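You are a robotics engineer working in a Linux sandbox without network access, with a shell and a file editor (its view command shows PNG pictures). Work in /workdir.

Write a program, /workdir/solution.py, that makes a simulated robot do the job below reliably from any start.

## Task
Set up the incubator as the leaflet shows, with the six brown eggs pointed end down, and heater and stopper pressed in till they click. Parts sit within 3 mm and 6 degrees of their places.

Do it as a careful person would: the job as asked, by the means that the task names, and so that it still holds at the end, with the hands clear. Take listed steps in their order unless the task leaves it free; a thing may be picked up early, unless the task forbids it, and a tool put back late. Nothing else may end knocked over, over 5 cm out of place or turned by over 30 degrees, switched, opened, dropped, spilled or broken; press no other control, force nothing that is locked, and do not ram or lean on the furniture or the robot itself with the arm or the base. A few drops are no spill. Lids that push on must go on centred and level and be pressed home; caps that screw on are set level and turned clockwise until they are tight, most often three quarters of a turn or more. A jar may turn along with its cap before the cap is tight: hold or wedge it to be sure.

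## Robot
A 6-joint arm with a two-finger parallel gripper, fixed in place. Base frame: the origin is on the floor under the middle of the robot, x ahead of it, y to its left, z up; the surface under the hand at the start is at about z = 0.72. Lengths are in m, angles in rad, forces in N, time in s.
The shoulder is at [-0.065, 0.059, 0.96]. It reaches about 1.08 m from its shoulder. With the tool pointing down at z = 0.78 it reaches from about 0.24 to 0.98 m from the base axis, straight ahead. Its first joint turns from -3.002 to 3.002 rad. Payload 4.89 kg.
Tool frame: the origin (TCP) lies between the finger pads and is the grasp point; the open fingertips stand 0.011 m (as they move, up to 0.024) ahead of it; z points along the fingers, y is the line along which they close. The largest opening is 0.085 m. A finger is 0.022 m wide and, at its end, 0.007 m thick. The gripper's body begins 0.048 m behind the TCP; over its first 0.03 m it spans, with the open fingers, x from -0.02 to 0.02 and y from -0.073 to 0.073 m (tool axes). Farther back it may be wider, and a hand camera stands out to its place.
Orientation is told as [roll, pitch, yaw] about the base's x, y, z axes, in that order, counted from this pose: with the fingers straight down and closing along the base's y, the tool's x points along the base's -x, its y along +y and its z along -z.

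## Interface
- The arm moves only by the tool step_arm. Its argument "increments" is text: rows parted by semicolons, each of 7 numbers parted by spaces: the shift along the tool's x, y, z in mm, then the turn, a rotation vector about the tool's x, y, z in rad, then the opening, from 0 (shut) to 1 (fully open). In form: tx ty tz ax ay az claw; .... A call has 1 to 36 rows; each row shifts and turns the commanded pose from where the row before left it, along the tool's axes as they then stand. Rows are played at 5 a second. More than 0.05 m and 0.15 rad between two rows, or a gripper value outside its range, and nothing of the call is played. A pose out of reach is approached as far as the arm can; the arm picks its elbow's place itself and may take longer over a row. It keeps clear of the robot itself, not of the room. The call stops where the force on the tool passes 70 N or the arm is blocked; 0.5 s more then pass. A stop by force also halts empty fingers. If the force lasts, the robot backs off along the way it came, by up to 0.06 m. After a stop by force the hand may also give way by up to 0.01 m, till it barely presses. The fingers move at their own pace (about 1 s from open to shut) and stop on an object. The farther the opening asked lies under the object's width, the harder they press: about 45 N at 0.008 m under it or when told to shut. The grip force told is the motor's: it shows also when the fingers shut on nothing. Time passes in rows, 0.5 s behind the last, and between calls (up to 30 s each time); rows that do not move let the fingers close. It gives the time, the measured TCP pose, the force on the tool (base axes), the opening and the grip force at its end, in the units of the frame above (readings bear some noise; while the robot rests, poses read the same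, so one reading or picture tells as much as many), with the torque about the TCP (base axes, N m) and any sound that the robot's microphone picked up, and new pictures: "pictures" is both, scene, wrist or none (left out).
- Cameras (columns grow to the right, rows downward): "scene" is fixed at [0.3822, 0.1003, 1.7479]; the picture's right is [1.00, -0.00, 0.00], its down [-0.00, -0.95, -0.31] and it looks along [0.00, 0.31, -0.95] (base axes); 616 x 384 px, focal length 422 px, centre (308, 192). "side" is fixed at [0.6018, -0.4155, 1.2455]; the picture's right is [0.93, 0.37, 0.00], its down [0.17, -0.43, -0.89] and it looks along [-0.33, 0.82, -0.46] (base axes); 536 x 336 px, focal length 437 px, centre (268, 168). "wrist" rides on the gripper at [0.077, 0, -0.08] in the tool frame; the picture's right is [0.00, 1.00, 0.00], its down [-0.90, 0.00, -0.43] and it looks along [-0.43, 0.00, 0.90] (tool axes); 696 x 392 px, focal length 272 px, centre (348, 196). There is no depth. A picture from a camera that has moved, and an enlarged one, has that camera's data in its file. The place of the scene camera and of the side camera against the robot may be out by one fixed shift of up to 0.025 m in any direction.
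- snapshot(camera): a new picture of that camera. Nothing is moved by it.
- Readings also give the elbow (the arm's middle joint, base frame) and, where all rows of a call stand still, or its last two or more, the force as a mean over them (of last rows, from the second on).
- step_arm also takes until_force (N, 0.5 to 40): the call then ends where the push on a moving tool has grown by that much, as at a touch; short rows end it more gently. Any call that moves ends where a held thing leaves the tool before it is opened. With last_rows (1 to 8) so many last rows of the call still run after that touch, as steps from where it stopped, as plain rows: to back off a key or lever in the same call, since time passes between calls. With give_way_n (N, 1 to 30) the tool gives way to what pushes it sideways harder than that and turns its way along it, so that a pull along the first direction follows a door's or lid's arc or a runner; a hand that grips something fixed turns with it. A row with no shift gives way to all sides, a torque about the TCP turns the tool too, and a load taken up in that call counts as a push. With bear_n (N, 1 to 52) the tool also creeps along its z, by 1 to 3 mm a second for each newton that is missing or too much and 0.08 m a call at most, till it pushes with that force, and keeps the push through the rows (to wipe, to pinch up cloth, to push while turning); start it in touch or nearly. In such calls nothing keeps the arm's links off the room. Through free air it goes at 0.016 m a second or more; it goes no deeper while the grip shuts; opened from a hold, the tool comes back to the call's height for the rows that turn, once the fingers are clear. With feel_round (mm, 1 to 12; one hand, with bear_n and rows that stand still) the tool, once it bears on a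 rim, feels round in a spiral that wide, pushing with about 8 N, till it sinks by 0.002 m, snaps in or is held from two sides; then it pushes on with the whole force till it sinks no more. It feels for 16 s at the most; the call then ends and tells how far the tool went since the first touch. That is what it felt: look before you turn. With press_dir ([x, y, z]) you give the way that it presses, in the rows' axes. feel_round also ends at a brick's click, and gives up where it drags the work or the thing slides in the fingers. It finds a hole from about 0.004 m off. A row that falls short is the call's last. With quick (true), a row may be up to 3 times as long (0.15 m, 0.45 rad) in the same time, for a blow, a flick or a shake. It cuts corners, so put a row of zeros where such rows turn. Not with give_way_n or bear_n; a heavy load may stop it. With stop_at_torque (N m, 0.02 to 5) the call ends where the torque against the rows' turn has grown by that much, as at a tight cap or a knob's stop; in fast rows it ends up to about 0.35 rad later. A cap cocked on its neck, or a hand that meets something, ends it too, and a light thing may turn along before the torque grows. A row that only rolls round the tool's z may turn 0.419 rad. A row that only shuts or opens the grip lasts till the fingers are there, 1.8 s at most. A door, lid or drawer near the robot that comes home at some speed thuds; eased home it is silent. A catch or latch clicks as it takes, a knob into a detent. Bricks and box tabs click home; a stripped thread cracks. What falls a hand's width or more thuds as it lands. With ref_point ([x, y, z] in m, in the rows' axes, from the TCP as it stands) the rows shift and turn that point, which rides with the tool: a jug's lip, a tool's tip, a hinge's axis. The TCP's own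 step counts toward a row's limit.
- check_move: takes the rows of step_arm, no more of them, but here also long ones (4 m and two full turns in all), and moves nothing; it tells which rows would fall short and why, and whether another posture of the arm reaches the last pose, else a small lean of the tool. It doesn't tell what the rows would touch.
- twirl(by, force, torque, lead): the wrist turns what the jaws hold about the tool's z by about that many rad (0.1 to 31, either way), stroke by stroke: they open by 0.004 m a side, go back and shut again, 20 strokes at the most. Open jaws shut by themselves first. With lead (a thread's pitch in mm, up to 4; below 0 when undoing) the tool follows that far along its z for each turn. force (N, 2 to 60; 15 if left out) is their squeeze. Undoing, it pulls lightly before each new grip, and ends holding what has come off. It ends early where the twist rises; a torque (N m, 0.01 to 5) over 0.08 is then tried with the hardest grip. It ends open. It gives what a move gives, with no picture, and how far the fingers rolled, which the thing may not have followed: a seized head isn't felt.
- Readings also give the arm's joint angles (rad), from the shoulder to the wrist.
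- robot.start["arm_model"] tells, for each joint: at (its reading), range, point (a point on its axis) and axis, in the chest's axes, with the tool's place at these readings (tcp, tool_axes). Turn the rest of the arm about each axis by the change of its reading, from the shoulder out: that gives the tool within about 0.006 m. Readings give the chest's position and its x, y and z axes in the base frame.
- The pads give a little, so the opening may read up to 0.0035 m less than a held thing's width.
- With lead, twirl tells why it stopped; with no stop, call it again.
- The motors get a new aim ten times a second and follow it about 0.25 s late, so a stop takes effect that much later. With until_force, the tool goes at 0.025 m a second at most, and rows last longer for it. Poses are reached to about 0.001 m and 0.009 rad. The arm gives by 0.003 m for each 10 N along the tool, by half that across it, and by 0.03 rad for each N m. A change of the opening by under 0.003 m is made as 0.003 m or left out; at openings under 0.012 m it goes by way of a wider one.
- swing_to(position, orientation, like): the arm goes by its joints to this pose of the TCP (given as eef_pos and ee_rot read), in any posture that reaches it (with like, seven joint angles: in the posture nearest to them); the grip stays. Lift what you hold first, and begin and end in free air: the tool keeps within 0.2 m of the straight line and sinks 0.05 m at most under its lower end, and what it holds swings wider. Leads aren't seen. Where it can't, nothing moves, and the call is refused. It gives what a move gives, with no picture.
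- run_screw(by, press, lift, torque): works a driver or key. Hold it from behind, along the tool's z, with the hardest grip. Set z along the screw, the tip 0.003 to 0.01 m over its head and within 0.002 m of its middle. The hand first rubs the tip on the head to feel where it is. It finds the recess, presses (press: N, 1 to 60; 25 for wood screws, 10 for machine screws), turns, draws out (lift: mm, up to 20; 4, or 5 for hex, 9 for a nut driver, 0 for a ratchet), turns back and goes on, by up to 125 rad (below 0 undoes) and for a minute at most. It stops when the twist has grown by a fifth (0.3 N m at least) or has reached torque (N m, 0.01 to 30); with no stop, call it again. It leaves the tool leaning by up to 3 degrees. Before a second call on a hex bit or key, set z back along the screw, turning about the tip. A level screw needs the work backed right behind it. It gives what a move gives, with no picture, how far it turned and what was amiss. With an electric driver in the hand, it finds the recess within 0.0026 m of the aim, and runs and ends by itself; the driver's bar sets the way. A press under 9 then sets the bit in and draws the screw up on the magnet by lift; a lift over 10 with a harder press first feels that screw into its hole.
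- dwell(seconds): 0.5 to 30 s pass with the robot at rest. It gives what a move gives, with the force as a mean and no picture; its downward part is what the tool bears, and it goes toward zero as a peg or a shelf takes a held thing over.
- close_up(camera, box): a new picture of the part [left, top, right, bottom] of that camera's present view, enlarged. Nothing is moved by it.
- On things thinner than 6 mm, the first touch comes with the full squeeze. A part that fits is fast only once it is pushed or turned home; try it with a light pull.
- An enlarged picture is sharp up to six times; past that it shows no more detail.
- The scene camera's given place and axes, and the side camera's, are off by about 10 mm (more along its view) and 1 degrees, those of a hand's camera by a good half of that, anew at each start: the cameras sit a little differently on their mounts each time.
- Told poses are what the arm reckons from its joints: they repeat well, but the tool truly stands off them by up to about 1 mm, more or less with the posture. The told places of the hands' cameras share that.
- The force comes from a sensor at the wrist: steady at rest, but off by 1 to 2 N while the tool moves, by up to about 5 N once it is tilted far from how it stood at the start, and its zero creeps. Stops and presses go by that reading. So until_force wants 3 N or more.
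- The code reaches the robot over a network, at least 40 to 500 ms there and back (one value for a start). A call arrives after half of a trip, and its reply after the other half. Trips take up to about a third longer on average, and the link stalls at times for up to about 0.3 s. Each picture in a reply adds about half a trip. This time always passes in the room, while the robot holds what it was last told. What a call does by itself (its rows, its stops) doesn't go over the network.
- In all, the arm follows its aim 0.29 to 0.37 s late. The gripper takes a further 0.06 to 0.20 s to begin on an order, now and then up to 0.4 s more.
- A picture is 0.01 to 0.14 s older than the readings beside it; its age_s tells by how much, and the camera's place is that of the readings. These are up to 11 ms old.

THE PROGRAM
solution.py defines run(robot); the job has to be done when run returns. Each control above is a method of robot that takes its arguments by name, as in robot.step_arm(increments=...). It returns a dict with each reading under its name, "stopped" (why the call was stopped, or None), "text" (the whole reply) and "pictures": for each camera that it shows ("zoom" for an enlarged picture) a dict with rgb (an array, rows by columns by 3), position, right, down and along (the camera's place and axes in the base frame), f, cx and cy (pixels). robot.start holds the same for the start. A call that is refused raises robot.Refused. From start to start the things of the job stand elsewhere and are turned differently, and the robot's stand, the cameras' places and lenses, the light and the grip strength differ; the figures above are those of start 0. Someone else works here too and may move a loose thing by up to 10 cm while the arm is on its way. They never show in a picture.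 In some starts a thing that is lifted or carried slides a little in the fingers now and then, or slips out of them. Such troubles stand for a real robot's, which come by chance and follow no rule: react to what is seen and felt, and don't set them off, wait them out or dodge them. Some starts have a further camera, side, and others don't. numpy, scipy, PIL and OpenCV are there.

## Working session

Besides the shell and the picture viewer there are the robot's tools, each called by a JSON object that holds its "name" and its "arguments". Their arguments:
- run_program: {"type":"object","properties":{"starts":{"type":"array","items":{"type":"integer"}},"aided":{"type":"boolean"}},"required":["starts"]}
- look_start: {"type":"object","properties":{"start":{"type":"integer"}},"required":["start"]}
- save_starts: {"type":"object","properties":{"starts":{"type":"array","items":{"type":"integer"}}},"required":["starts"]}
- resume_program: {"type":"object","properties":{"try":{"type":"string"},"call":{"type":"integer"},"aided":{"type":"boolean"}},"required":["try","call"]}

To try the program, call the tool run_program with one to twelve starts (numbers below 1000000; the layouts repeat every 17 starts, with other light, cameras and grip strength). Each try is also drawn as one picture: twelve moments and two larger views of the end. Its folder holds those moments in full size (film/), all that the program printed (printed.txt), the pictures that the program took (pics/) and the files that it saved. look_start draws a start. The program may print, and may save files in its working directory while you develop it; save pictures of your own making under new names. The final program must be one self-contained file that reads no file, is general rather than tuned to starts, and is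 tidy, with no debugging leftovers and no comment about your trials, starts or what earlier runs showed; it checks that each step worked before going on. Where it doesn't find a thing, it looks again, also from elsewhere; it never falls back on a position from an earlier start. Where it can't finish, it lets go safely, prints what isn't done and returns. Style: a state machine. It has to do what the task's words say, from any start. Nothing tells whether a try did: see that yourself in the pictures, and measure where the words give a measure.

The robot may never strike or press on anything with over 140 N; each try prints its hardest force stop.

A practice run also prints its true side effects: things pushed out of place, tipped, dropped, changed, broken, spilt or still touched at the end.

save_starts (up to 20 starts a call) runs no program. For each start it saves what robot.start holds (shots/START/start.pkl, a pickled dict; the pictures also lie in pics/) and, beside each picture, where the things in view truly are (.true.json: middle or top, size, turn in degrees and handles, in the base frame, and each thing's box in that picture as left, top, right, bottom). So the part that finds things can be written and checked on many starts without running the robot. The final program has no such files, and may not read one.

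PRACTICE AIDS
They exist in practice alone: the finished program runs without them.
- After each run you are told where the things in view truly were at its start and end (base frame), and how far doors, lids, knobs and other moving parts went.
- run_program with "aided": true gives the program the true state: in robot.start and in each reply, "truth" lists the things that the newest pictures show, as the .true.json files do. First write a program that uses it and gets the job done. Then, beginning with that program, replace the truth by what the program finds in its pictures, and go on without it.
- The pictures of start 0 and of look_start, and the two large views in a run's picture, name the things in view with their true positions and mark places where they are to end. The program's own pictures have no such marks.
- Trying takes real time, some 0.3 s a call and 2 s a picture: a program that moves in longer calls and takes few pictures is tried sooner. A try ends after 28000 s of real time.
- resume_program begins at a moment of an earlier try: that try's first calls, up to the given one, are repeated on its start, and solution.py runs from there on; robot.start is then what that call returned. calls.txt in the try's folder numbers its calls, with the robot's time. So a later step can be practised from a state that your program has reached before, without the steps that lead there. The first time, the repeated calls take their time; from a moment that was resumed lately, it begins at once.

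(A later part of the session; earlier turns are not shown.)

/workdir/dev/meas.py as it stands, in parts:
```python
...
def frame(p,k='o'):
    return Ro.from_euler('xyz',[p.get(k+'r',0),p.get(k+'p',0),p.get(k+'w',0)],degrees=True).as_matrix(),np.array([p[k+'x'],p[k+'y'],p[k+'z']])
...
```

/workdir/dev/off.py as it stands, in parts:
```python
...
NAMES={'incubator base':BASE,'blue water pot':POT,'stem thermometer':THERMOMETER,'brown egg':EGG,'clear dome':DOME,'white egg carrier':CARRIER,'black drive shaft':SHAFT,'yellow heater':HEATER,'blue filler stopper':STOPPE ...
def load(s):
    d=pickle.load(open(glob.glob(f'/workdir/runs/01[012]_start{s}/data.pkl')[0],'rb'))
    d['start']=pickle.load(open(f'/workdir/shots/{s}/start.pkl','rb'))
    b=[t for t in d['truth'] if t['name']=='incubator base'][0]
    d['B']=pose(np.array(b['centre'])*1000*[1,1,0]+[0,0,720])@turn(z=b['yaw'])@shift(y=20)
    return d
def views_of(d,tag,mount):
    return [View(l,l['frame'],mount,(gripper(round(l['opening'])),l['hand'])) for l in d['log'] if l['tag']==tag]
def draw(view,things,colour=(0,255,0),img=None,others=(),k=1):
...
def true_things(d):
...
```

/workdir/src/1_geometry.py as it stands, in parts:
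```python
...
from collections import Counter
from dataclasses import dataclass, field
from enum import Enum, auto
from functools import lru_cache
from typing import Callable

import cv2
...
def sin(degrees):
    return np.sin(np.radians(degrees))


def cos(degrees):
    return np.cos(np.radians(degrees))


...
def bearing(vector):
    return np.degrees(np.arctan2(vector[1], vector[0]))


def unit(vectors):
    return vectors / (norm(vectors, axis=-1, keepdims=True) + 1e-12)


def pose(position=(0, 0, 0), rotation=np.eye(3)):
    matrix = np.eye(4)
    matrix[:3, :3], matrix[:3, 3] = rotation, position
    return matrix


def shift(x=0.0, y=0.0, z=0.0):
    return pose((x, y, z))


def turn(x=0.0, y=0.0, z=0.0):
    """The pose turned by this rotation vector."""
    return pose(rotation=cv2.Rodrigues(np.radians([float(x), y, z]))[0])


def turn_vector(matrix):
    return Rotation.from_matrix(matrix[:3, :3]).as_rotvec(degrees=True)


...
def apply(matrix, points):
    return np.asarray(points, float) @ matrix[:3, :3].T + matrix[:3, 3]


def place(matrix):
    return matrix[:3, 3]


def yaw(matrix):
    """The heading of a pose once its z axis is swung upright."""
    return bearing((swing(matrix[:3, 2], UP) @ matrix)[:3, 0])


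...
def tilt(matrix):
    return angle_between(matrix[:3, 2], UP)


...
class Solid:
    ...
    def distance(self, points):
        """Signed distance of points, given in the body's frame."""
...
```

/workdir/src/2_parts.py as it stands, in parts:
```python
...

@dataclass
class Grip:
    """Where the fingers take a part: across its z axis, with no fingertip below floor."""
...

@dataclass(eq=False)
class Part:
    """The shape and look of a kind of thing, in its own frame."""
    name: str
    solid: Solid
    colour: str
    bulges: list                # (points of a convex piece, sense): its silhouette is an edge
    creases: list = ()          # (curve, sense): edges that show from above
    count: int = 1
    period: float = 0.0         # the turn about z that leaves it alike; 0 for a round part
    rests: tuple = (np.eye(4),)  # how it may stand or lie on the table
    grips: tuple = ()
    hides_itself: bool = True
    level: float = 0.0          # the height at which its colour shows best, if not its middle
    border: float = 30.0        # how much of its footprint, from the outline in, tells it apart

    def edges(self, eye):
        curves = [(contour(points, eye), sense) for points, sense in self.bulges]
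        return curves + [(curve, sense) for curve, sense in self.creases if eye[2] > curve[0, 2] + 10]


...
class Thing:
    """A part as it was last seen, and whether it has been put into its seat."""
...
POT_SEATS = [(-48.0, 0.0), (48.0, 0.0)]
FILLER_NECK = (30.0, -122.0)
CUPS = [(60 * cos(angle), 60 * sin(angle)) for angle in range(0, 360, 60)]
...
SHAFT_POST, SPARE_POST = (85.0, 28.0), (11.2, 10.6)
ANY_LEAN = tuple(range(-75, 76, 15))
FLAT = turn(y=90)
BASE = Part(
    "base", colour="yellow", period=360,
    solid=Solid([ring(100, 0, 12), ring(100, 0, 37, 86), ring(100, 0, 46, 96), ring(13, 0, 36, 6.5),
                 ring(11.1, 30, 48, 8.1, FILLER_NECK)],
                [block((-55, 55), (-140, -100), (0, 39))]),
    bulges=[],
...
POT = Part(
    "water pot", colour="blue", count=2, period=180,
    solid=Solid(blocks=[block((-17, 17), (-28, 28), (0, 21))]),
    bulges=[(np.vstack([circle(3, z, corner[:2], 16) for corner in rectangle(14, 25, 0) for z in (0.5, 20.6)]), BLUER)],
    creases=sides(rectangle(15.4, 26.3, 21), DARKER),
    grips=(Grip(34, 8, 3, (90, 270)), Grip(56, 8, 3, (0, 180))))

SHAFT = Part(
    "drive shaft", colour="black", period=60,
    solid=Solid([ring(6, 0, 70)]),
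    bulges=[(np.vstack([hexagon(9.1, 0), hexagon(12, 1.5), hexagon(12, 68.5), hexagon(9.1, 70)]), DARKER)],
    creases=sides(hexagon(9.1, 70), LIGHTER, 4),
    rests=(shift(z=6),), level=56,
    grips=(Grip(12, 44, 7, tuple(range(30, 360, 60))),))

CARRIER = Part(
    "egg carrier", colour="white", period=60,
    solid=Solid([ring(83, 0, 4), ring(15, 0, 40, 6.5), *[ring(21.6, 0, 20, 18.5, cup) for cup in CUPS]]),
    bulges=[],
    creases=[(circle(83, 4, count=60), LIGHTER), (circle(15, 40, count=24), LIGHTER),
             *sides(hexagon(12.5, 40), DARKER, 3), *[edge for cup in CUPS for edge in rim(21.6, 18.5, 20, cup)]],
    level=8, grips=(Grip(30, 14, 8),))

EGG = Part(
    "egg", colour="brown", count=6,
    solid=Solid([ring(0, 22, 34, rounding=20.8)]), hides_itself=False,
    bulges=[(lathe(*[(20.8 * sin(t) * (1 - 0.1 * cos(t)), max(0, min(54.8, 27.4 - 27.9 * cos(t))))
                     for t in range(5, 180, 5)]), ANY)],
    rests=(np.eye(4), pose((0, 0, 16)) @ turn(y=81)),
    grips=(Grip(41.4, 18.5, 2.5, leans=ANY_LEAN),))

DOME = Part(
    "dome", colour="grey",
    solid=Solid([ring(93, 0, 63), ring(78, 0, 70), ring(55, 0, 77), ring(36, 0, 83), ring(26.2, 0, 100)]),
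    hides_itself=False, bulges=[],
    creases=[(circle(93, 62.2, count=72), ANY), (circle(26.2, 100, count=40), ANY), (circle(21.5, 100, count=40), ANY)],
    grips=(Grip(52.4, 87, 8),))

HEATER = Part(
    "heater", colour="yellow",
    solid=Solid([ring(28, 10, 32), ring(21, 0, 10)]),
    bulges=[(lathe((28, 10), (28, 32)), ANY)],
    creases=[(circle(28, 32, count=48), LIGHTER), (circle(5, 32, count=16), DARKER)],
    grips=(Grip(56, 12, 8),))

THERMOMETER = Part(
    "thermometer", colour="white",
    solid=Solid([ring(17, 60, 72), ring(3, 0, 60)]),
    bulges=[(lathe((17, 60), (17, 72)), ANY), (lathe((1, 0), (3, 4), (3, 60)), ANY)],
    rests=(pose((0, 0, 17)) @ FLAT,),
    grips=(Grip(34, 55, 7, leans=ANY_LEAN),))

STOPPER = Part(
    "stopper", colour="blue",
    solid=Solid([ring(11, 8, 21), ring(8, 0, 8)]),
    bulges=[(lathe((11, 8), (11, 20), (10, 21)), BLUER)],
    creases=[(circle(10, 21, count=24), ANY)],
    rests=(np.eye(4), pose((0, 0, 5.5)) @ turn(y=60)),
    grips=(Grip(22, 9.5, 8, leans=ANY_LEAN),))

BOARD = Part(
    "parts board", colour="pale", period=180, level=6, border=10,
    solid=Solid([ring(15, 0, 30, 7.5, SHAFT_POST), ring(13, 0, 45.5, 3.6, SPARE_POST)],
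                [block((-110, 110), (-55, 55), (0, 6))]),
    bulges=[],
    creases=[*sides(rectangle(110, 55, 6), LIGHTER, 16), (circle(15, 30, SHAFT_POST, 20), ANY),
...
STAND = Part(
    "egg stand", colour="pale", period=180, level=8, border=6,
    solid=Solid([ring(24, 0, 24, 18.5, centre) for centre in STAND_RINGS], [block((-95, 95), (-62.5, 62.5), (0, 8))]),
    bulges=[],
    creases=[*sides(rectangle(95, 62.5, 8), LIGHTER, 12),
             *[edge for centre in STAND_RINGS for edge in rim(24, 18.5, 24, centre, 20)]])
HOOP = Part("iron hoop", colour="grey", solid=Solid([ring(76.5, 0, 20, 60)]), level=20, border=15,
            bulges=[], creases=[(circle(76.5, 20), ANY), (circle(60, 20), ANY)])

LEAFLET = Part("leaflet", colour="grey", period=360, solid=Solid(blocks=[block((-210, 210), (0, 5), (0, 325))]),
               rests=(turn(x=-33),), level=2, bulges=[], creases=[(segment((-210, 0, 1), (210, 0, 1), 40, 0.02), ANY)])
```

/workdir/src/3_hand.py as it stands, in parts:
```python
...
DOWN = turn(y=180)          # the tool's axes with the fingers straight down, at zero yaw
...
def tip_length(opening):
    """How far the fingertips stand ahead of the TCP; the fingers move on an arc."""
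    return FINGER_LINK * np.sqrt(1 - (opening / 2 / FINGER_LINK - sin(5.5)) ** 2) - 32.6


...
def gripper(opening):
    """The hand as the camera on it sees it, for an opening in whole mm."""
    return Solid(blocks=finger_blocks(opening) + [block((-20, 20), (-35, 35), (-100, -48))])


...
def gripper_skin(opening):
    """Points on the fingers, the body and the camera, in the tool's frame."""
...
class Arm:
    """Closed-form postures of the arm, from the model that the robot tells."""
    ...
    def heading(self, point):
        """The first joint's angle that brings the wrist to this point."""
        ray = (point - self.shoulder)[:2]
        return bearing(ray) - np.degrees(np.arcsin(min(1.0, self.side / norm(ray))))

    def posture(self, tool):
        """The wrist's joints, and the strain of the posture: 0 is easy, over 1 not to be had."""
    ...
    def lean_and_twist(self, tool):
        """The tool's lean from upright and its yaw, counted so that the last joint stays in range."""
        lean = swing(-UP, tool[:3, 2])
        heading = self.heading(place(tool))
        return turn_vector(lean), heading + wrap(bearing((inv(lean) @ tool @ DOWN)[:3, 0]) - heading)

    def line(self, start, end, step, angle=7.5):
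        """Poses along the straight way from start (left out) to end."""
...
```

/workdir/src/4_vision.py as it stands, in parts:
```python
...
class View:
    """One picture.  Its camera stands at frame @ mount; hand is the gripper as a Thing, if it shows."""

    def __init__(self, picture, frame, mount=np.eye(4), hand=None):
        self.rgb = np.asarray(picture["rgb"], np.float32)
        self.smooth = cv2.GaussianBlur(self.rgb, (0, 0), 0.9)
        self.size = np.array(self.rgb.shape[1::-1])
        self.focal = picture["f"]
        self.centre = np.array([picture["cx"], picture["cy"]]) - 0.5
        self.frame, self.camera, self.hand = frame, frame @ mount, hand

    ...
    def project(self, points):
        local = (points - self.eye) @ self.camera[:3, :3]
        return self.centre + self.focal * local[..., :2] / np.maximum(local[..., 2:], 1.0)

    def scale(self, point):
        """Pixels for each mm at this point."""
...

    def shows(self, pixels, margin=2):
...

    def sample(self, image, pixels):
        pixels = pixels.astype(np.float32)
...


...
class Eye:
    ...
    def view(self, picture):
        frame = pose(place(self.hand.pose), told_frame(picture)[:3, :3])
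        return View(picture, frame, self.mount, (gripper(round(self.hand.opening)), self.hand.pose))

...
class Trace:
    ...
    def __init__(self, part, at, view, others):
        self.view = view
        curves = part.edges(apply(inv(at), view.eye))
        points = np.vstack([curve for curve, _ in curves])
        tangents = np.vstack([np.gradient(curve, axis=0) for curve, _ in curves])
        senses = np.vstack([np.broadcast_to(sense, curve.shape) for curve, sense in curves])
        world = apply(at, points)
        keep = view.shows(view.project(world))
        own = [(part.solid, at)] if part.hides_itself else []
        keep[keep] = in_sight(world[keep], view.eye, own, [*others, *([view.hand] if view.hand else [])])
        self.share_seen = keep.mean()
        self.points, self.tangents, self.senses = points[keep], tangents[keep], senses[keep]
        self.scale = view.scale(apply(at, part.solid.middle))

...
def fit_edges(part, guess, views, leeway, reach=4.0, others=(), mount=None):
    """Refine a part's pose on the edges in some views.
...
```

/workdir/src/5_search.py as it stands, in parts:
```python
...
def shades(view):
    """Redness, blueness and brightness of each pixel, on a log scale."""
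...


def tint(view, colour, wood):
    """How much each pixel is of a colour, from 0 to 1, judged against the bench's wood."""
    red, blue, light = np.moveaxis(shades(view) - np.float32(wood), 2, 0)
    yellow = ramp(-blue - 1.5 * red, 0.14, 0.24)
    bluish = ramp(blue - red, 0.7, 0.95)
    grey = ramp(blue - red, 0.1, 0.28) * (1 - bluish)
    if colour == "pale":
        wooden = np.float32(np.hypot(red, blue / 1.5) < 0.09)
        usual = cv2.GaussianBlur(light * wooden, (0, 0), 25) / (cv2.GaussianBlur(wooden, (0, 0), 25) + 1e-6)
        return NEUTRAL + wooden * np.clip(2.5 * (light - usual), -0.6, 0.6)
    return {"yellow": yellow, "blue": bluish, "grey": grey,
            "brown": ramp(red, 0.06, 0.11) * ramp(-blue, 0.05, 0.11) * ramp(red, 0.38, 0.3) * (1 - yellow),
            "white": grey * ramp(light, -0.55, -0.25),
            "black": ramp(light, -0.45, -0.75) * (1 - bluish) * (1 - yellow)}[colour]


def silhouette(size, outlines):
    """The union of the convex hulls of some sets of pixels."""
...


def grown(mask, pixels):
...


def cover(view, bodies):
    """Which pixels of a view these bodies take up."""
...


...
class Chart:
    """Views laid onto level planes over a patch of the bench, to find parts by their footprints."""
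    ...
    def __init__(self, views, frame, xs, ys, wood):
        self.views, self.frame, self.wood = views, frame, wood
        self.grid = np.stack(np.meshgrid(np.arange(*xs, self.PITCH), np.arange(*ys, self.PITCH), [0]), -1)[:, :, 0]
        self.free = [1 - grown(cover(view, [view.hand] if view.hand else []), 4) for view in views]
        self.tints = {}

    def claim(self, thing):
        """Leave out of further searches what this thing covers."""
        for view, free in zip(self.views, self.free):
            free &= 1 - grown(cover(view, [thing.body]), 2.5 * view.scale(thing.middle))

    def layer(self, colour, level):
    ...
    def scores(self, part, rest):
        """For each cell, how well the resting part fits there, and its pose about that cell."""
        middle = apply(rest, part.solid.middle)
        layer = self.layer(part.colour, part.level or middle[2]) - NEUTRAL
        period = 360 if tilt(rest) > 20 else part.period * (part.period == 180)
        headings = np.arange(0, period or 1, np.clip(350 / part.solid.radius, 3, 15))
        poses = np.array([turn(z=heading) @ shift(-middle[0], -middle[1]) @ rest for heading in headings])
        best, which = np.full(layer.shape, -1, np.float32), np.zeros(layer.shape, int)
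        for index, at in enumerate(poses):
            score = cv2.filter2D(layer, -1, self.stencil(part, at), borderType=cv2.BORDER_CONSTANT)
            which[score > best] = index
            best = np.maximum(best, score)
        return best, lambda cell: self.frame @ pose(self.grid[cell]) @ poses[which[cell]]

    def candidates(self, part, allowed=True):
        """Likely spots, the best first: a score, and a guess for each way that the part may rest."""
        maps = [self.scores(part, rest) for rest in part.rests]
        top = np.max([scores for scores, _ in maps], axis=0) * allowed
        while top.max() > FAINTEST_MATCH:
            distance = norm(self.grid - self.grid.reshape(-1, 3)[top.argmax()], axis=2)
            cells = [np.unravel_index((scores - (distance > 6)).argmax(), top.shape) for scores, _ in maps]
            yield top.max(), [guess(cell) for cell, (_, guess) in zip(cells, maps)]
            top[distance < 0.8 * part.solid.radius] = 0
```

```bash
cd /workdir && python3 - <<'E'
s=open('/workdir/src/2_parts.py').read()
a=s.index("@dataclass\nclass Grip"); b=s.index("@dataclass(eq=False)\nclass Part")
s=s[:a]+'''@dataclass(frozen=True)
class Grip:
    """The fingers close across a part's z axis at this height, their tips reaching depth beyond it."""
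    width: float
    height: float
    depth: float
    squeeze: float = 8.0        # how far under the width they are told to go
    sides: tuple = ()           # headings of the tool round the axis; none given means any
    leans: tuple = (0,)

    def tool(self, side, lean):
        """The tool's pose in the part's frame; a lean above 0 brings the camera toward the part's foot."""
        return (shift(z=self.height) @ turn(z=side) @ turn(y=-lean) @ DOWN
                @ shift(z=self.depth - tip_length(self.width)))


'''+s[b:]
s=s.replace("grips=(Grip(34, 8, 3, (90, 270)), Grip(56, 8, 3, (0, 180)))","grips=(Grip(56, 15, 6.5, 3, (0, 180)), Grip(34, 15, 6.5, 3, (90, 270)))")
s=s.replace("Grip(12, 44, 7, tuple(range(30, 360, 60)))","Grip(12, 54, 16, 8, tuple(range(30, 360, 60)))")
s=s.replace("Grip(30, 14, 8)","Grip(30, 27, 13)")
s=s.replace("(Grip(41.4, 18.5, 2.5, leans=ANY_LEAN),)","(Grip(41.4, 30.4, 12, 2.5, leans=ANY_LEAN), Grip(41.4, 30.4, 6, 2.5, leans=ANY_LEAN))")
s=s.replace("Grip(52.4, 87, 8)","Grip(52.4, 93.5, 6.5)").replace("Grip(56, 12, 8)","Grip(56, 22, 10)")
s=s.replace("Grip(34, 55, 7, leans=ANY_LEAN)","Grip(34, 66, 8, leans=ANY_LEAN)").replace("Grip(22, 9.5, 8, leans=ANY_LEAN)","Grip(22, 15.5, 6, leans=ANY_LEAN)")
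s=s.replace("ANY_LEAN = tuple(range(-75, 76, 15))","ANY_LEAN = tuple(range(-70, 71, 10))")
s=s.replace("""    hides_itself: bool = True
""","""    hides_itself: bool = True
    tips: bool = False          # it may be found leaning
""")
for k in ('"egg", colour="brown", count=6,','"heater", colour="yellow",','"thermometer", colour="white",','"stopper", colour="blue",','"water pot", colour="blue", count=2, period=180,'):
    s=s.replace(k,k+' tips=True,')
s=s.replace('"leaflet", colour="grey", period=360,','"leaflet", colour="grey", period=360,')
s+='''

@dataclass(frozen=True, eq=False)
class Step:
    """A step of the leaflet: a part goes into seats of its host, entering them by depth."""
    part: Part
    host: Part
    seats: list
    depth: float
    short: float = 0.0          # how far above its seat it may be let go
    clicks: bool = False


STEPS = (Step(POT, BASE, [shift(*seat, 12) for seat in POT_SEATS], depth=6.5, short=2),
         Step(SHAFT, BASE, [shift(z=12)], depth=24),
         Step(CARRIER, BASE, [shift(z=36)], depth=46),
         Step(EGG, CARRIER, [shift(*cup, 4) for cup in CUPS], depth=16, short=4),
         Step(DOME, BASE, [shift(z=37)], depth=9),
         Step(HEATER, DOME, [shift(z=90)], depth=10, clicks=True),
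         Step(THERMOMETER, HEATER, [shift(z=-28)], depth=60, short=14),
         Step(STOPPER, BASE, [shift(*FILLER_NECK, 40)], depth=8, short=3, clicks=True))
'''
open('/workdir/src/2_parts.py','w').write(s)
s=open('/workdir/src/5_search.py').read()
s=s.replace("""        period = 360 if tilt(rest) > 20 else part.period * (part.period == 180)
        headings = np.arange(0, period or 1, np.clip(350 / part.solid.radius, 3, 15))
""","""        span = (-30, 30) if part is LEAFLET else (0, 360 if tilt(rest) > 20 else 180 if part.period == 180 else 1)
        headings = np.arange(*span, np.clip(350 / part.solid.radius, 3, 15))
""").replace("top[distance < 0.8 * part.solid.radius] = 0","top[distance < part.solid.radius] = 0")
open('/workdir/src/5_search.py','w').write(s)
E
cat > src/6_bench.py <<'E'


# ----------------------------------------------------------------- what stands where

TABLE_HEIGHT = 720.0
USUAL_WOOD = (0.16, -0.39, 5.0)
WORK_AREA = ((-560, 430), (-300, 290))      # round the incubator base, in its own axes
SEARCH_ORDER = (LEAFLET, CARRIER, DOME, HOOP, HEATER, POT, STOPPER, EGG, THERMOMETER, BOARD, STAND, SHAFT)
FAIR_SUPPORT = 0.42


def best_fit(part, guesses, views, leeway, reach, others=()):
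    """The best of the fits from some guesses and from the turns that their footprint leaves open."""
    turns = {BASE: range(0, 360, 6), CARRIER: range(0, 60, 10), SHAFT: (0, 20, 40), BOARD: (0, 180)}.get(part, (0,))
    fit = max((fit_edges(part, guess @ turn(z=angle), views, leeway, reach, others)
               for guess in guesses for angle in turns), key=lambda fit: fit.support)
    again = fit_edges(part, fit.at, views, leeway, reach / 2, others)
    return max(fit, again, key=lambda fit: fit.support)


class Bench:
    """The table and the things on it."""

    def __init__(self, base):
        self.base = Thing(BASE, base, seated=True)
        self.things = [self.base]
        self.frame = pose(place(base)) @ turn(z=yaw(base))
        self.wood = USUAL_WOOD
        self.outline = None

    def of_kind(self, part, seated):
        return [thing for thing in self.things if thing.part is part and thing.seated == seated]

    def bodies(self, *but):
        return [thing.body for thing in self.things if thing not in but]

    def gaps(self, points, *but):
        """How far the points stay from the table and from each thing near them."""
        gaps = [points[:, 2].min() - self.frame[2, 3]]
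        for solid, at in self.bodies(*but):
            local = (points - place(at)) @ at[:3, :3]
            near = local[((local - solid.middle) ** 2).sum(1) < (solid.radius + 40) ** 2]
            if len(near):
                gaps.append(solid.distance(near).min())
        return np.array(gaps)

    def inset(self, point):
        """How far a point lies inside the table's edge."""
        return cv2.pointPolygonTest(self.outline, tuple(map(float, apply(inv(self.frame), point)[:2])), True)

    def move_base(self, at):
        change = at @ inv(self.base.at)
        for thing in self.things:
            if thing.seated:
                thing.at = change @ thing.at

    def learn_table(self, views):
        """Take the wood's colour and the table's outline from views all over it."""
        chart = Chart(views, self.frame, *WORK_AREA, self.wood)
        points = apply(self.frame, chart.grid[::4, ::4].reshape(-1, 3))
        seen = np.vstack([view.sample(shades(view), view.project(points)[None])[0][view.shows(view.project(points))]
                          for view in views])
        for tolerance in (0.2, 0.08):
            self.wood = np.median(seen[norm((seen - self.wood)[:, :2], axis=1) < tolerance], axis=0)
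        wooden = Chart(views, self.frame, *WORK_AREA, self.wood).layer("wood", 0) > 0.6
        _, labels, stats, _ = cv2.connectedComponentsWithStats(
            cv2.morphologyEx(np.uint8(wooden), cv2.MORPH_OPEN, np.ones((3, 3), np.uint8)))
        top = labels == 1 + stats[1:, cv2.CC_STAT_AREA].argmax()
        self.outline = cv2.convexHull(np.float32(chart.grid[top][:, :2]))

    def take_stock(self, views, held=None):
        """Find afresh all that is neither seated nor held."""
        self.things = [thing for thing in self.things if thing.seated or thing is held]
        chart = Chart(views, self.frame, *WORK_AREA, self.wood)
        corners = (self.outline[:, 0] - chart.grid[0, 0, :2]) / Chart.PITCH
        on_table = grown(silhouette(chart.grid.shape[1::-1], [corners]), 25 / Chart.PITCH)
        for thing in self.things:
            if thing is not held:
                chart.claim(thing)
        for part in SEARCH_ORDER:
            wanted = part.count - sum(thing.part is part for thing in self.things)
            for thing in self._search(chart, part, wanted, on_table, held):
                self.things.append(thing)
                if part.colour != "pale":
                    chart.claim(thing)

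    def _search(self, chart, part, wanted, allowed, held):
        finds = []
        leeway = (10, 4, 4, 10) if part.tips else (10, 0.5, 0.1, 10)
        for score, guesses in islice(chart.candidates(part, allowed), wanted + 3 if wanted else 0):
            fit = best_fit(part, guesses, chart.views, leeway, 8, self.bodies(held))
            if fit.support > FAIR_SUPPORT or score > 0.6:
                finds.append((score + fit.support, Thing(part, fit.at if fit.support > FAIR_SUPPORT else guesses[0])))
        things = []
        for _, thing in sorted(finds, key=lambda find: -find[0]):
            if all(norm(thing.middle - other.middle) > 0.9 * part.solid.radius for other in things):
                things.append(thing)
        return things[:wanted]

    def shows_stranger(self, view, point):
        """Whether something that is not accounted for stands near this point."""
        chart = Chart([view], self.frame @ pose(apply(inv(self.frame), point) * (1, 1, 0)), (-75, 75), (-75, 75), self.wood)
        for thing in self.things:
            if thing.part.colour != "pale":
                chart.claim(thing, margin=6)
        strange = np.max([chart.layer(colour, 15) for colour in ("yellow", "blue", "brown", "white")], axis=0) > 0.7
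        strange = cv2.morphologyEx(np.uint8(strange), cv2.MORPH_OPEN, np.ones((7, 7), np.uint8))
        return sum(self.inset(spot) > 10 for spot in apply(chart.frame, chart.grid[strange > 0])) > 60
E
python3 - <<'E'
s=open('/workdir/src/5_search.py').read()
s=s.replace('''    if colour == "pale":
        wooden = np.float32(np.hypot(red, blue / 1.5) < 0.09)
''','''    wooden = np.float32(np.hypot(red, blue / 1.5) < 0.09)
    if colour == "pale":
''').replace('return {"yellow": yellow,','return {"wood": wooden, "yellow": yellow,')
s=s.replace("def claim(self, thing):","def claim(self, thing, margin=2.5):").replace("2.5 * view.scale(thing.middle))","margin * min(4, view.scale(thing.middle)))")
s=s.replace("cover(view, [view.hand] if view.hand else [])","cover(view, view.hand)")
open('/workdir/src/5_search.py','w').write(s)
s=open('/workdir/src/4_vision.py').read()
s=s.replace('hand is the gripper as a Thing, if it shows."""','hand lists the bodies that ride with it."""').replace("hand=None):","hand=()):").replace("[*others, *([view.hand] if view.hand else [])]","[*others, *view.hand]")
s=s.replace("(gripper(round(self.hand.opening)), self.hand.pose))","[(gripper(round(self.hand.opening)), self.hand.pose)])")
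open('/workdir/src/4_vision.py','w').write(s)
s=open('/workdir/src/1_geometry.py').read()
s=s.replace("from functools import lru_cache\nfrom typing import Callable\n","from functools import lru_cache\nfrom itertools import islice\n").replace("from dataclasses import dataclass, field","from dataclasses import dataclass")
open('/workdir/src/1_geometry.py','w').write(s)
s=open('/workdir/dev/off.py').read()
s=s.replace("(gripper(round(l['opening'])),l['hand']))","[(gripper(round(l['opening'])),l['hand'])])")
open('/workdir/dev/off.py','w').write(s)
E
cat > dev/t_survey.py <<'E'
exec(open('dev/off.py').read())
benches={}
for s in range(17):
    d=load(s); vs=views_of(d,'survey',d['mount']); T=true_things(d); t0=time.time()
    b=Bench(d['base']); b.learn_table(vs); b.take_stock(vs); msg=[]
    for part in SEARCH_ORDER:
        got=b.of_kind(part,False)
        if len(got)!=part.count: msg.append(f'{part.name} {len(got)}')
        for th in got:
            tr=[(norm(th.middle-c),t) for p,c,at,t in T if p is part]
            if tr:
                e,t=min(tr,key=lambda x:x[0])
                if e>3.5 or abs(tilt(th.at)-t['tilt'])>8: msg.append(f"{part.name} e{e:.1f} tilt {tilt(th.at):.0f}/{t['tilt']}")
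    L=b.of_kind(LEAFLET,False)
    print(s,f'{time.time()-t0:.1f}s',b.outline[:,0].min(0).round(),b.outline[:,0].max(0).round(),[(apply(inv(b.frame),place(l.at)).round(),round(yaw(inv(b.frame)@l.at))) for l in L],msg)
    benches[s]=(b.frame,b.wood,b.outline,[(t.part.name,t.at) for t in b.things])
pickle.dump(benches,open('dev/benches.pkl','wb'))
E
python3 dev/t_survey.py
```

```text
0 7.6s [-508. -249.] [379. 290.] [(array([-16., 195.,   0.]), 2)] ['water pot e0.5 tilt 15/0', 'stopper e1.6 tilt 10/0', 'egg e1.3 tilt 12/0']
1 7.5s [-506. -249.] [379. 290.] [(array([109., 206.,   0.]), 1)] ['water pot e3.6 tilt 7/0']
2 6.6s [-503. -249.] [378. 290.] [(array([ 23., 218.,   0.]), 7)] ['heater e4.7 tilt 6/14', 'water pot e2.1 tilt 15/0', 'water pot e2.5 tilt 16/0', 'egg e2.0 tilt 8/0', 'egg e3.8 tilt 2/0', 'thermometer e4.1 tilt 89/90']
3 6.8s [-506. -228.] [376. 290.] [] ['leaflet 0', 'water pot e2.4 tilt 10/0', 'egg e3.8 tilt 11/0', 'egg e3.4 tilt 8/0']
4 6.9s [-504. -248.] [379. 290.] [(array([-51., 188.,   0.]), 2)] ['water pot e3.2 tilt 9/0']
5 8.0s [-502. -248.] [378. 290.] [] ['leaflet 0', 'water pot e1.1 tilt 14/0', 'egg e4.2 tilt 3/0']
6 7.5s [-503. -250.] [372. 290.] [(array([ 29., 213.,   0.]), 1)] ['water pot e0.4 tilt 13/0', 'water pot e3.2 tilt 9/0', 'thermometer e4.5 tilt 87/90']
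7 7.8s [-502. -246.] [378. 290.] [(array([-36., 212.,   0.]), -2)] ['water pot e1.1 tilt 13/0', 'water pot e1.0 tilt 12/0']
8 8.1s [-504. -237.] [373. 290.] [] ['leaflet 0', 'water pot e1.3 tilt 10/0', 'stopper e1.3 tilt 8/0', 'thermometer e5.1 tilt 91/76']
9 7.3s [-506. -249.] [378. 290.] [(array([ 21., 185.,   0.]), 1)] ['water pot e1.4 tilt 17/0', 'thermometer e5.9 tilt 92/90']
10 6.9s [-502. -255.] [373. 290.] [(array([ 31., 204.,  -0.]), 4)] ['water pot e1.2 tilt 14/0']
11 6.8s [-503. -248.] [378. 290.] [(array([ -7., 186.,   0.]), -1)] ['water pot e1.3 tilt 15/0', 'water pot e0.7 tilt 15/0', 'egg e5.0 tilt 71/0']
12 7.0s [-506. -248.] [379. 290.] [(array([ 41., 194.,  -0.]), 1)] []
13 6.9s [-502. -248.] [379. 290.] [(array([-73., 214.,  -0.]), -6)] ['water pot e1.9 tilt 14/0', 'water pot e4.9 tilt 15/0', 'egg e1.8 tilt 13/0']
14 7.0s [-494. -246.] [376. 290.] [(array([ 63., 191.,  -0.]), 0)] ['thermometer e15.7 tilt 87/90']
15 6.5s [-506. -248.] [378. 290.] [(array([ -2., 203.,  -0.]), 3)] ['water pot e1.9 tilt 13/0']
16 6.6s [-504. -255.] [373. 290.] [(array([ 52., 208.,  -0.]), -2)] ['water pot e0.9 tilt 12/0', 'water pot e3.3 tilt 10/0', 'egg e1.2 tilt 8/0']
```

```bash
cd /workdir && cat > src/7_planner.py <<'E'


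# ---------------------------------------------------------------------------- planning

STAND_OFF = 45.0            # from where the fingers go in to a part, and how far they draw back
HOVER = 7.0                 # how far above its entry a part is lined up with its seat
STEEPEST_TOOL = 62.0
LEAST_GAP = 0.7
TRAVEL_GAP = 24.0


@dataclass(frozen=True, eq=False)
class Hold:
    """A grip on a part, with the tool's pose in the part's frame and the opening before and after."""
    grip: Grip
    side: float
    lean: float
    opening: int

    @property
    def tool(self):
        return self.grip.tool(self.side, self.lean)


def backed(tool, distance=STAND_OFF):
    return tool @ shift(z=-distance)


def raised(at, height):
    return shift(z=height) @ at


class Planner:
    """Chooses holds, turns in the seat and routes that the arm can take and that keep clear of things."""
    BALL = unit(np.array(list(product((-1, 0, 1), repeat=3)), float)) * 62

    def __init__(self, arm, bench):
        self.arm, self.bench = arm, bench

    def hand_points(self, tool, opening):
        joints, _ = self.arm.posture(tool)
        return np.vstack([apply(tool, gripper_skin(round(opening))), (joints[:, None] + self.BALL).reshape(-1, 3)])

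    def effort(self, tool, *nearby):
        """What it costs the arm to take this pose; it has to reach the nearby ones as well."""
        lean, twist = self.arm.lean_and_twist(tool)
        strain = max(self.arm.posture(each)[1] for each in (tool, *nearby))
        if strain > 1 or norm(lean) > STEEPEST_TOOL:
            return np.inf
        return (norm(lean) / 25) ** 2 + 8 * strain ** 2 + ((twist - self.arm.heading(place(tool))) / 90) ** 2

    def crowding(self, tools, opening, *but):
        """What it costs to have the hand near things at these poses."""
        gaps = self.bench.gaps(np.vstack([self.hand_points(tool, opening) for tool in tools]), *but)
        return np.inf if gaps.min() < LEAST_GAP else (np.maximum(12 / (gaps + 1) - 0.9, 0) ** 2).sum()

    def holds(self, thing):
        """All holds on a thing that the arm can take, each with its effort."""
        up = thing.at[2, :3]
        level_side = bearing(up) if tilt(thing.at) > 3 else 0.0
        for rank, grip in enumerate(thing.part.grips):
            for side, lean in product(grip.sides or level_side + np.arange(0, 360, 15), grip.leans):
                tool = thing.at @ grip.tool(side, lean)
                if abs(tool[2, 1]) < sin(20) and tool[2, 2] < -cos(STEEPEST_TOOL):
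                    effort = self.effort(tool, backed(tool), raised(tool, 60)) + 0.7 * rank + (lean < -15) * 3
                    for margin, cost in ((7, 0), (4, 1.5)):
                        yield effort + cost, Hold(grip, side, lean, round(grip.width + 2 * margin))

    def best_hold(self, thing, step, seats, barred):
        """The best hold to take a thing in, such that it can also be set into one of the seats."""
        best, lowest, placings = None, np.inf, {}
        for effort, hold in sorted(self.holds(thing), key=lambda option: option[0]):
            if effort >= lowest:
                break
            tool = thing.at @ hold.tool
            if any(alike(tool, other) for other in barred):
                continue
            kind = hold.grip, hold.lean
            if kind not in placings:
                placings[kind] = self.best_seat(thing, inv(hold.tool), hold.grip, step, seats, barred)[0]
            cost = effort + placings[kind]
            if cost < lowest:
                cost += self.crowding([tool, backed(tool, 15), backed(tool, 30)], hold.opening, thing)
            if cost < lowest and thing.part.solid.distance(apply(hold.tool, gripper_skin(hold.opening))).min() > 1:
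                best, lowest = hold, cost
        return best

    def best_seat(self, thing, held, grip, step, seats, barred):
        """The cost and the pose of the best seat for a thing that lies so in the tool's frame."""
        options = []
        for seat, twist in product(seats, range(0, 360, int(thing.part.period) or 15)):
            goal = seat @ turn(z=twist)
            tool = goal @ inv(held)
            if not any(alike(tool, other) for other in barred):
                options.append((self.effort(tool, backed(tool), raised(tool, step.depth + 40)), goal))
        best, lowest = None, np.inf
        for effort, goal in sorted(options, key=lambda option: option[0]):
            if effort >= lowest:
                break
            tool = raised(goal @ inv(held), step.short)
            cost = effort + self.crowding([tool, backed(tool, 20), raised(tool, 20)], grip.width + 8, thing)
            if cost < lowest:
                best, lowest = goal, cost
        return lowest, best

    def lowest_release(self, thing, goal, held, opening):
        """How far above its seat a thing has to stay for the hand to keep clear."""
        for height in np.arange(0, 30, 0.5):
            tool = raised(goal @ inv(held), height)
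            if self.bench.gaps(self.hand_points(tool, opening), thing).min() > LEAST_GAP:
                return height
        return np.inf

    def gap(self, tool, opening, thing=None, held=None):
        points = self.hand_points(tool, opening)
        if thing is not None:
            points = np.vstack([points, apply(tool @ held, thing.part.solid.corners)])
        return self.bench.gaps(points, thing).min()

    def within_reach(self, tool, opening):
        """The nearest pose that is easy for the arm and well clear of things."""
        for _ in range(40):
            outward = unit((place(tool) - self.arm.shoulder) * (1, 1, 0))
            if self.arm.posture(tool)[1] > 0.8:
                tool = pose(outward * (-10 if norm(place(tool)[:2]) > 600 else 10)) @ tool
            elif self.gap(tool, opening) < TRAVEL_GAP:
                tool = raised(tool, 10)
            else:
                break
        return tool

    def route(self, start, goal, opening, thing=None, held=None):
        """Stops on the lowest way from start to goal that passes over all things."""
        def rise(tool):
            return next((height for height in range(0, 300, 10)
                         if self.gap(raised(tool, height), opening, thing, held) > TRAVEL_GAP), 0)

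        lift, drop = rise(start), rise(goal)
        for level in range(int(min(start[2, 3] + lift, goal[2, 3] + drop)), int(TABLE_HEIGHT) + 400, 15):
            first, last = raised(start, max(lift, level - start[2, 3])), raised(goal, max(drop, level - goal[2, 3]))
            if all(self.gap(tool, opening, thing, held) >= TRAVEL_GAP for tool in self.arm.line(first, last, 30, 20)):
                break
        return [first, last, goal]


def alike(one, other):
    return norm(place(one) - place(other)) < 8 and norm(turn_vector(inv(one) @ other)) < 20
E
sed -i 's/^from itertools import islice/from itertools import islice, product/' src/1_geometry.py
cat > dev/t_plan.py <<'E'
exec(open('dev/off.py').read())
PARTS={p.name:p for p in [*NAMES.values(),HOOP,LEAFLET]}
benches=pickle.load(open('dev/benches.pkl','rb'))
for s in map(int,sys.argv[1:]):
    d=load(s); fr,wood,outline,ths=benches[s]; b=Bench(fr); b.outline=outline
    b.things+= [Thing(PARTS[n],at) for n,at in ths[1:]]
    for t in b.things:
        if tilt(t.at)<20 and t.part is not HEATER:
            m=t.middle; t.at=pose(m-t.part.solid.middle*[0,0,1])@turn(z=yaw(t.at)) if t.part.tips else t.at
    pl=Planner(Arm(d['start']),b); out=[]; t0=time.time()
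    for step in STEPS:
        host=b.of_kind(step.host,True)[0]
        for n in range(step.part.count):
            seats=[host.at@x for x in step.seats if all(norm(place(host.at@x)-place(t.at))>10 for t in b.of_kind(step.part,True))]
            th=max(b.of_kind(step.part,False),key=lambda t:tilt(t.at)//30)
            h=pl.best_hold(th,step,seats,[])
            if h is None: out.append(f'{step.part.name} NONE'); th.at=seats[0]; th.seated=True; continue
            tool=th.at@h.tool; g=b.gaps(pl.hand_points(tool,h.opening),th)
            c,goal=pl.best_seat(th,inv(h.tool),h.grip,step,seats,[]); t2=goal@h.tool
            lo=pl.lowest_release(th,goal,inv(h.tool),h.grip.width+8)
            roll=lambda t:round(pl.arm.lean_and_twist(t)[1]-pl.arm.heading(place(t)))
            if h.lean or g.min()<5 or c>4 or lo>0 or abs(roll(tool))>100: out.append(f'{step.part.name[-6:]} lean{h.lean} tilt{180-tilt(tool):.0f} roll{roll(tool)}/{roll(t2)} gap{g.min():.1f} o{h.opening-h.grip.width:.0f} c{c:.1f} lo{lo}')
            th.at=goal; th.seated=True
    print(s,f'{time.time()-t0:.1f}s',' | '.join(out))
E
python3 dev/t_plan.py $(seq 0 16)
```

```text
0 4.5s er pot lean0 tilt0 roll-60/-81 gap4.3 o8 c0.8 lo0.0 | egg lean-10 tilt10 roll2/2 gap10.8 o14 c0.4 lo0.0 | thermometer NONE
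1 6.0s egg lean40 tilt38 roll-127/0 gap10.4 o14 c2.7 lo0.0 | ometer lean50 tilt44 roll100/5 gap5.8 o14 c4.4 lo8.0
2 4.4s er pot lean0 tilt0 roll15/-70 gap1.6 o14 c0.6 lo0.0 | thermometer NONE
3 3.8s ometer lean50 tilt35 roll74/-6 gap6.0 o14 c4.4 lo8.0
4 3.9s water pot NONE | ometer lean60 tilt28 roll71/5 gap5.5 o14 c6.1 lo8.0
5 4.1s thermometer NONE
6 4.1s ometer lean40 tilt47 roll91/0 gap8.3 o14 c2.8 lo7.5
7 4.3s er pot lean0 tilt0 roll-2/-81 gap1.3 o8 c0.8 lo0.0 | ometer lean60 tilt29 roll-32/4 gap2.5 o14 c6.1 lo8.0 | topper lean-40 tilt19 roll-17/-110 gap4.8 o14 c5.7 lo0.0
8 3.9s er pot lean0 tilt0 roll-89/-74 gap4.6 o8 c0.7 lo0.0 | ometer lean-60 tilt31 roll-21/-62 gap2.4 o14 c6.6 lo8.0
9 4.1s ometer lean60 tilt35 roll-85/-5 gap2.2 o14 c6.1 lo8.0 | topper lean-40 tilt21 roll20/-108 gap4.9 o14 c5.5 lo0.0
10 4.0s ometer lean60 tilt33 roll-131/-4 gap7.6 o14 c6.1 lo8.0
11 6.3s egg lean30 tilt41 roll108/1 gap15.4 o14 c1.5 lo0.0 | ometer lean40 tilt50 roll43/-1 gap3.5 o8 c2.8 lo7.5
12 4.2s ometer lean-60 tilt32 roll-43/-9 gap4.5 o14 c6.1 lo8.0
13 4.7s er pot lean0 tilt0 roll7/-75 gap1.8 o8 c0.7 lo0.0 | er pot lean0 tilt0 roll15/-82 gap2.5 o14 c0.8 lo0.0 | ometer lean60 tilt30 roll60/-3 gap1.3 o14 c6.1 lo8.0
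14 5.1s thermometer NONE
15 4.3s ometer lean60 tilt33 roll-82/-3 gap5.1 o14 c6.1 lo8.0
16 4.5s er pot lean0 tilt0 roll-3/-81 gap5.0 o8 c0.8 lo0.0 | thermometer NONE
```

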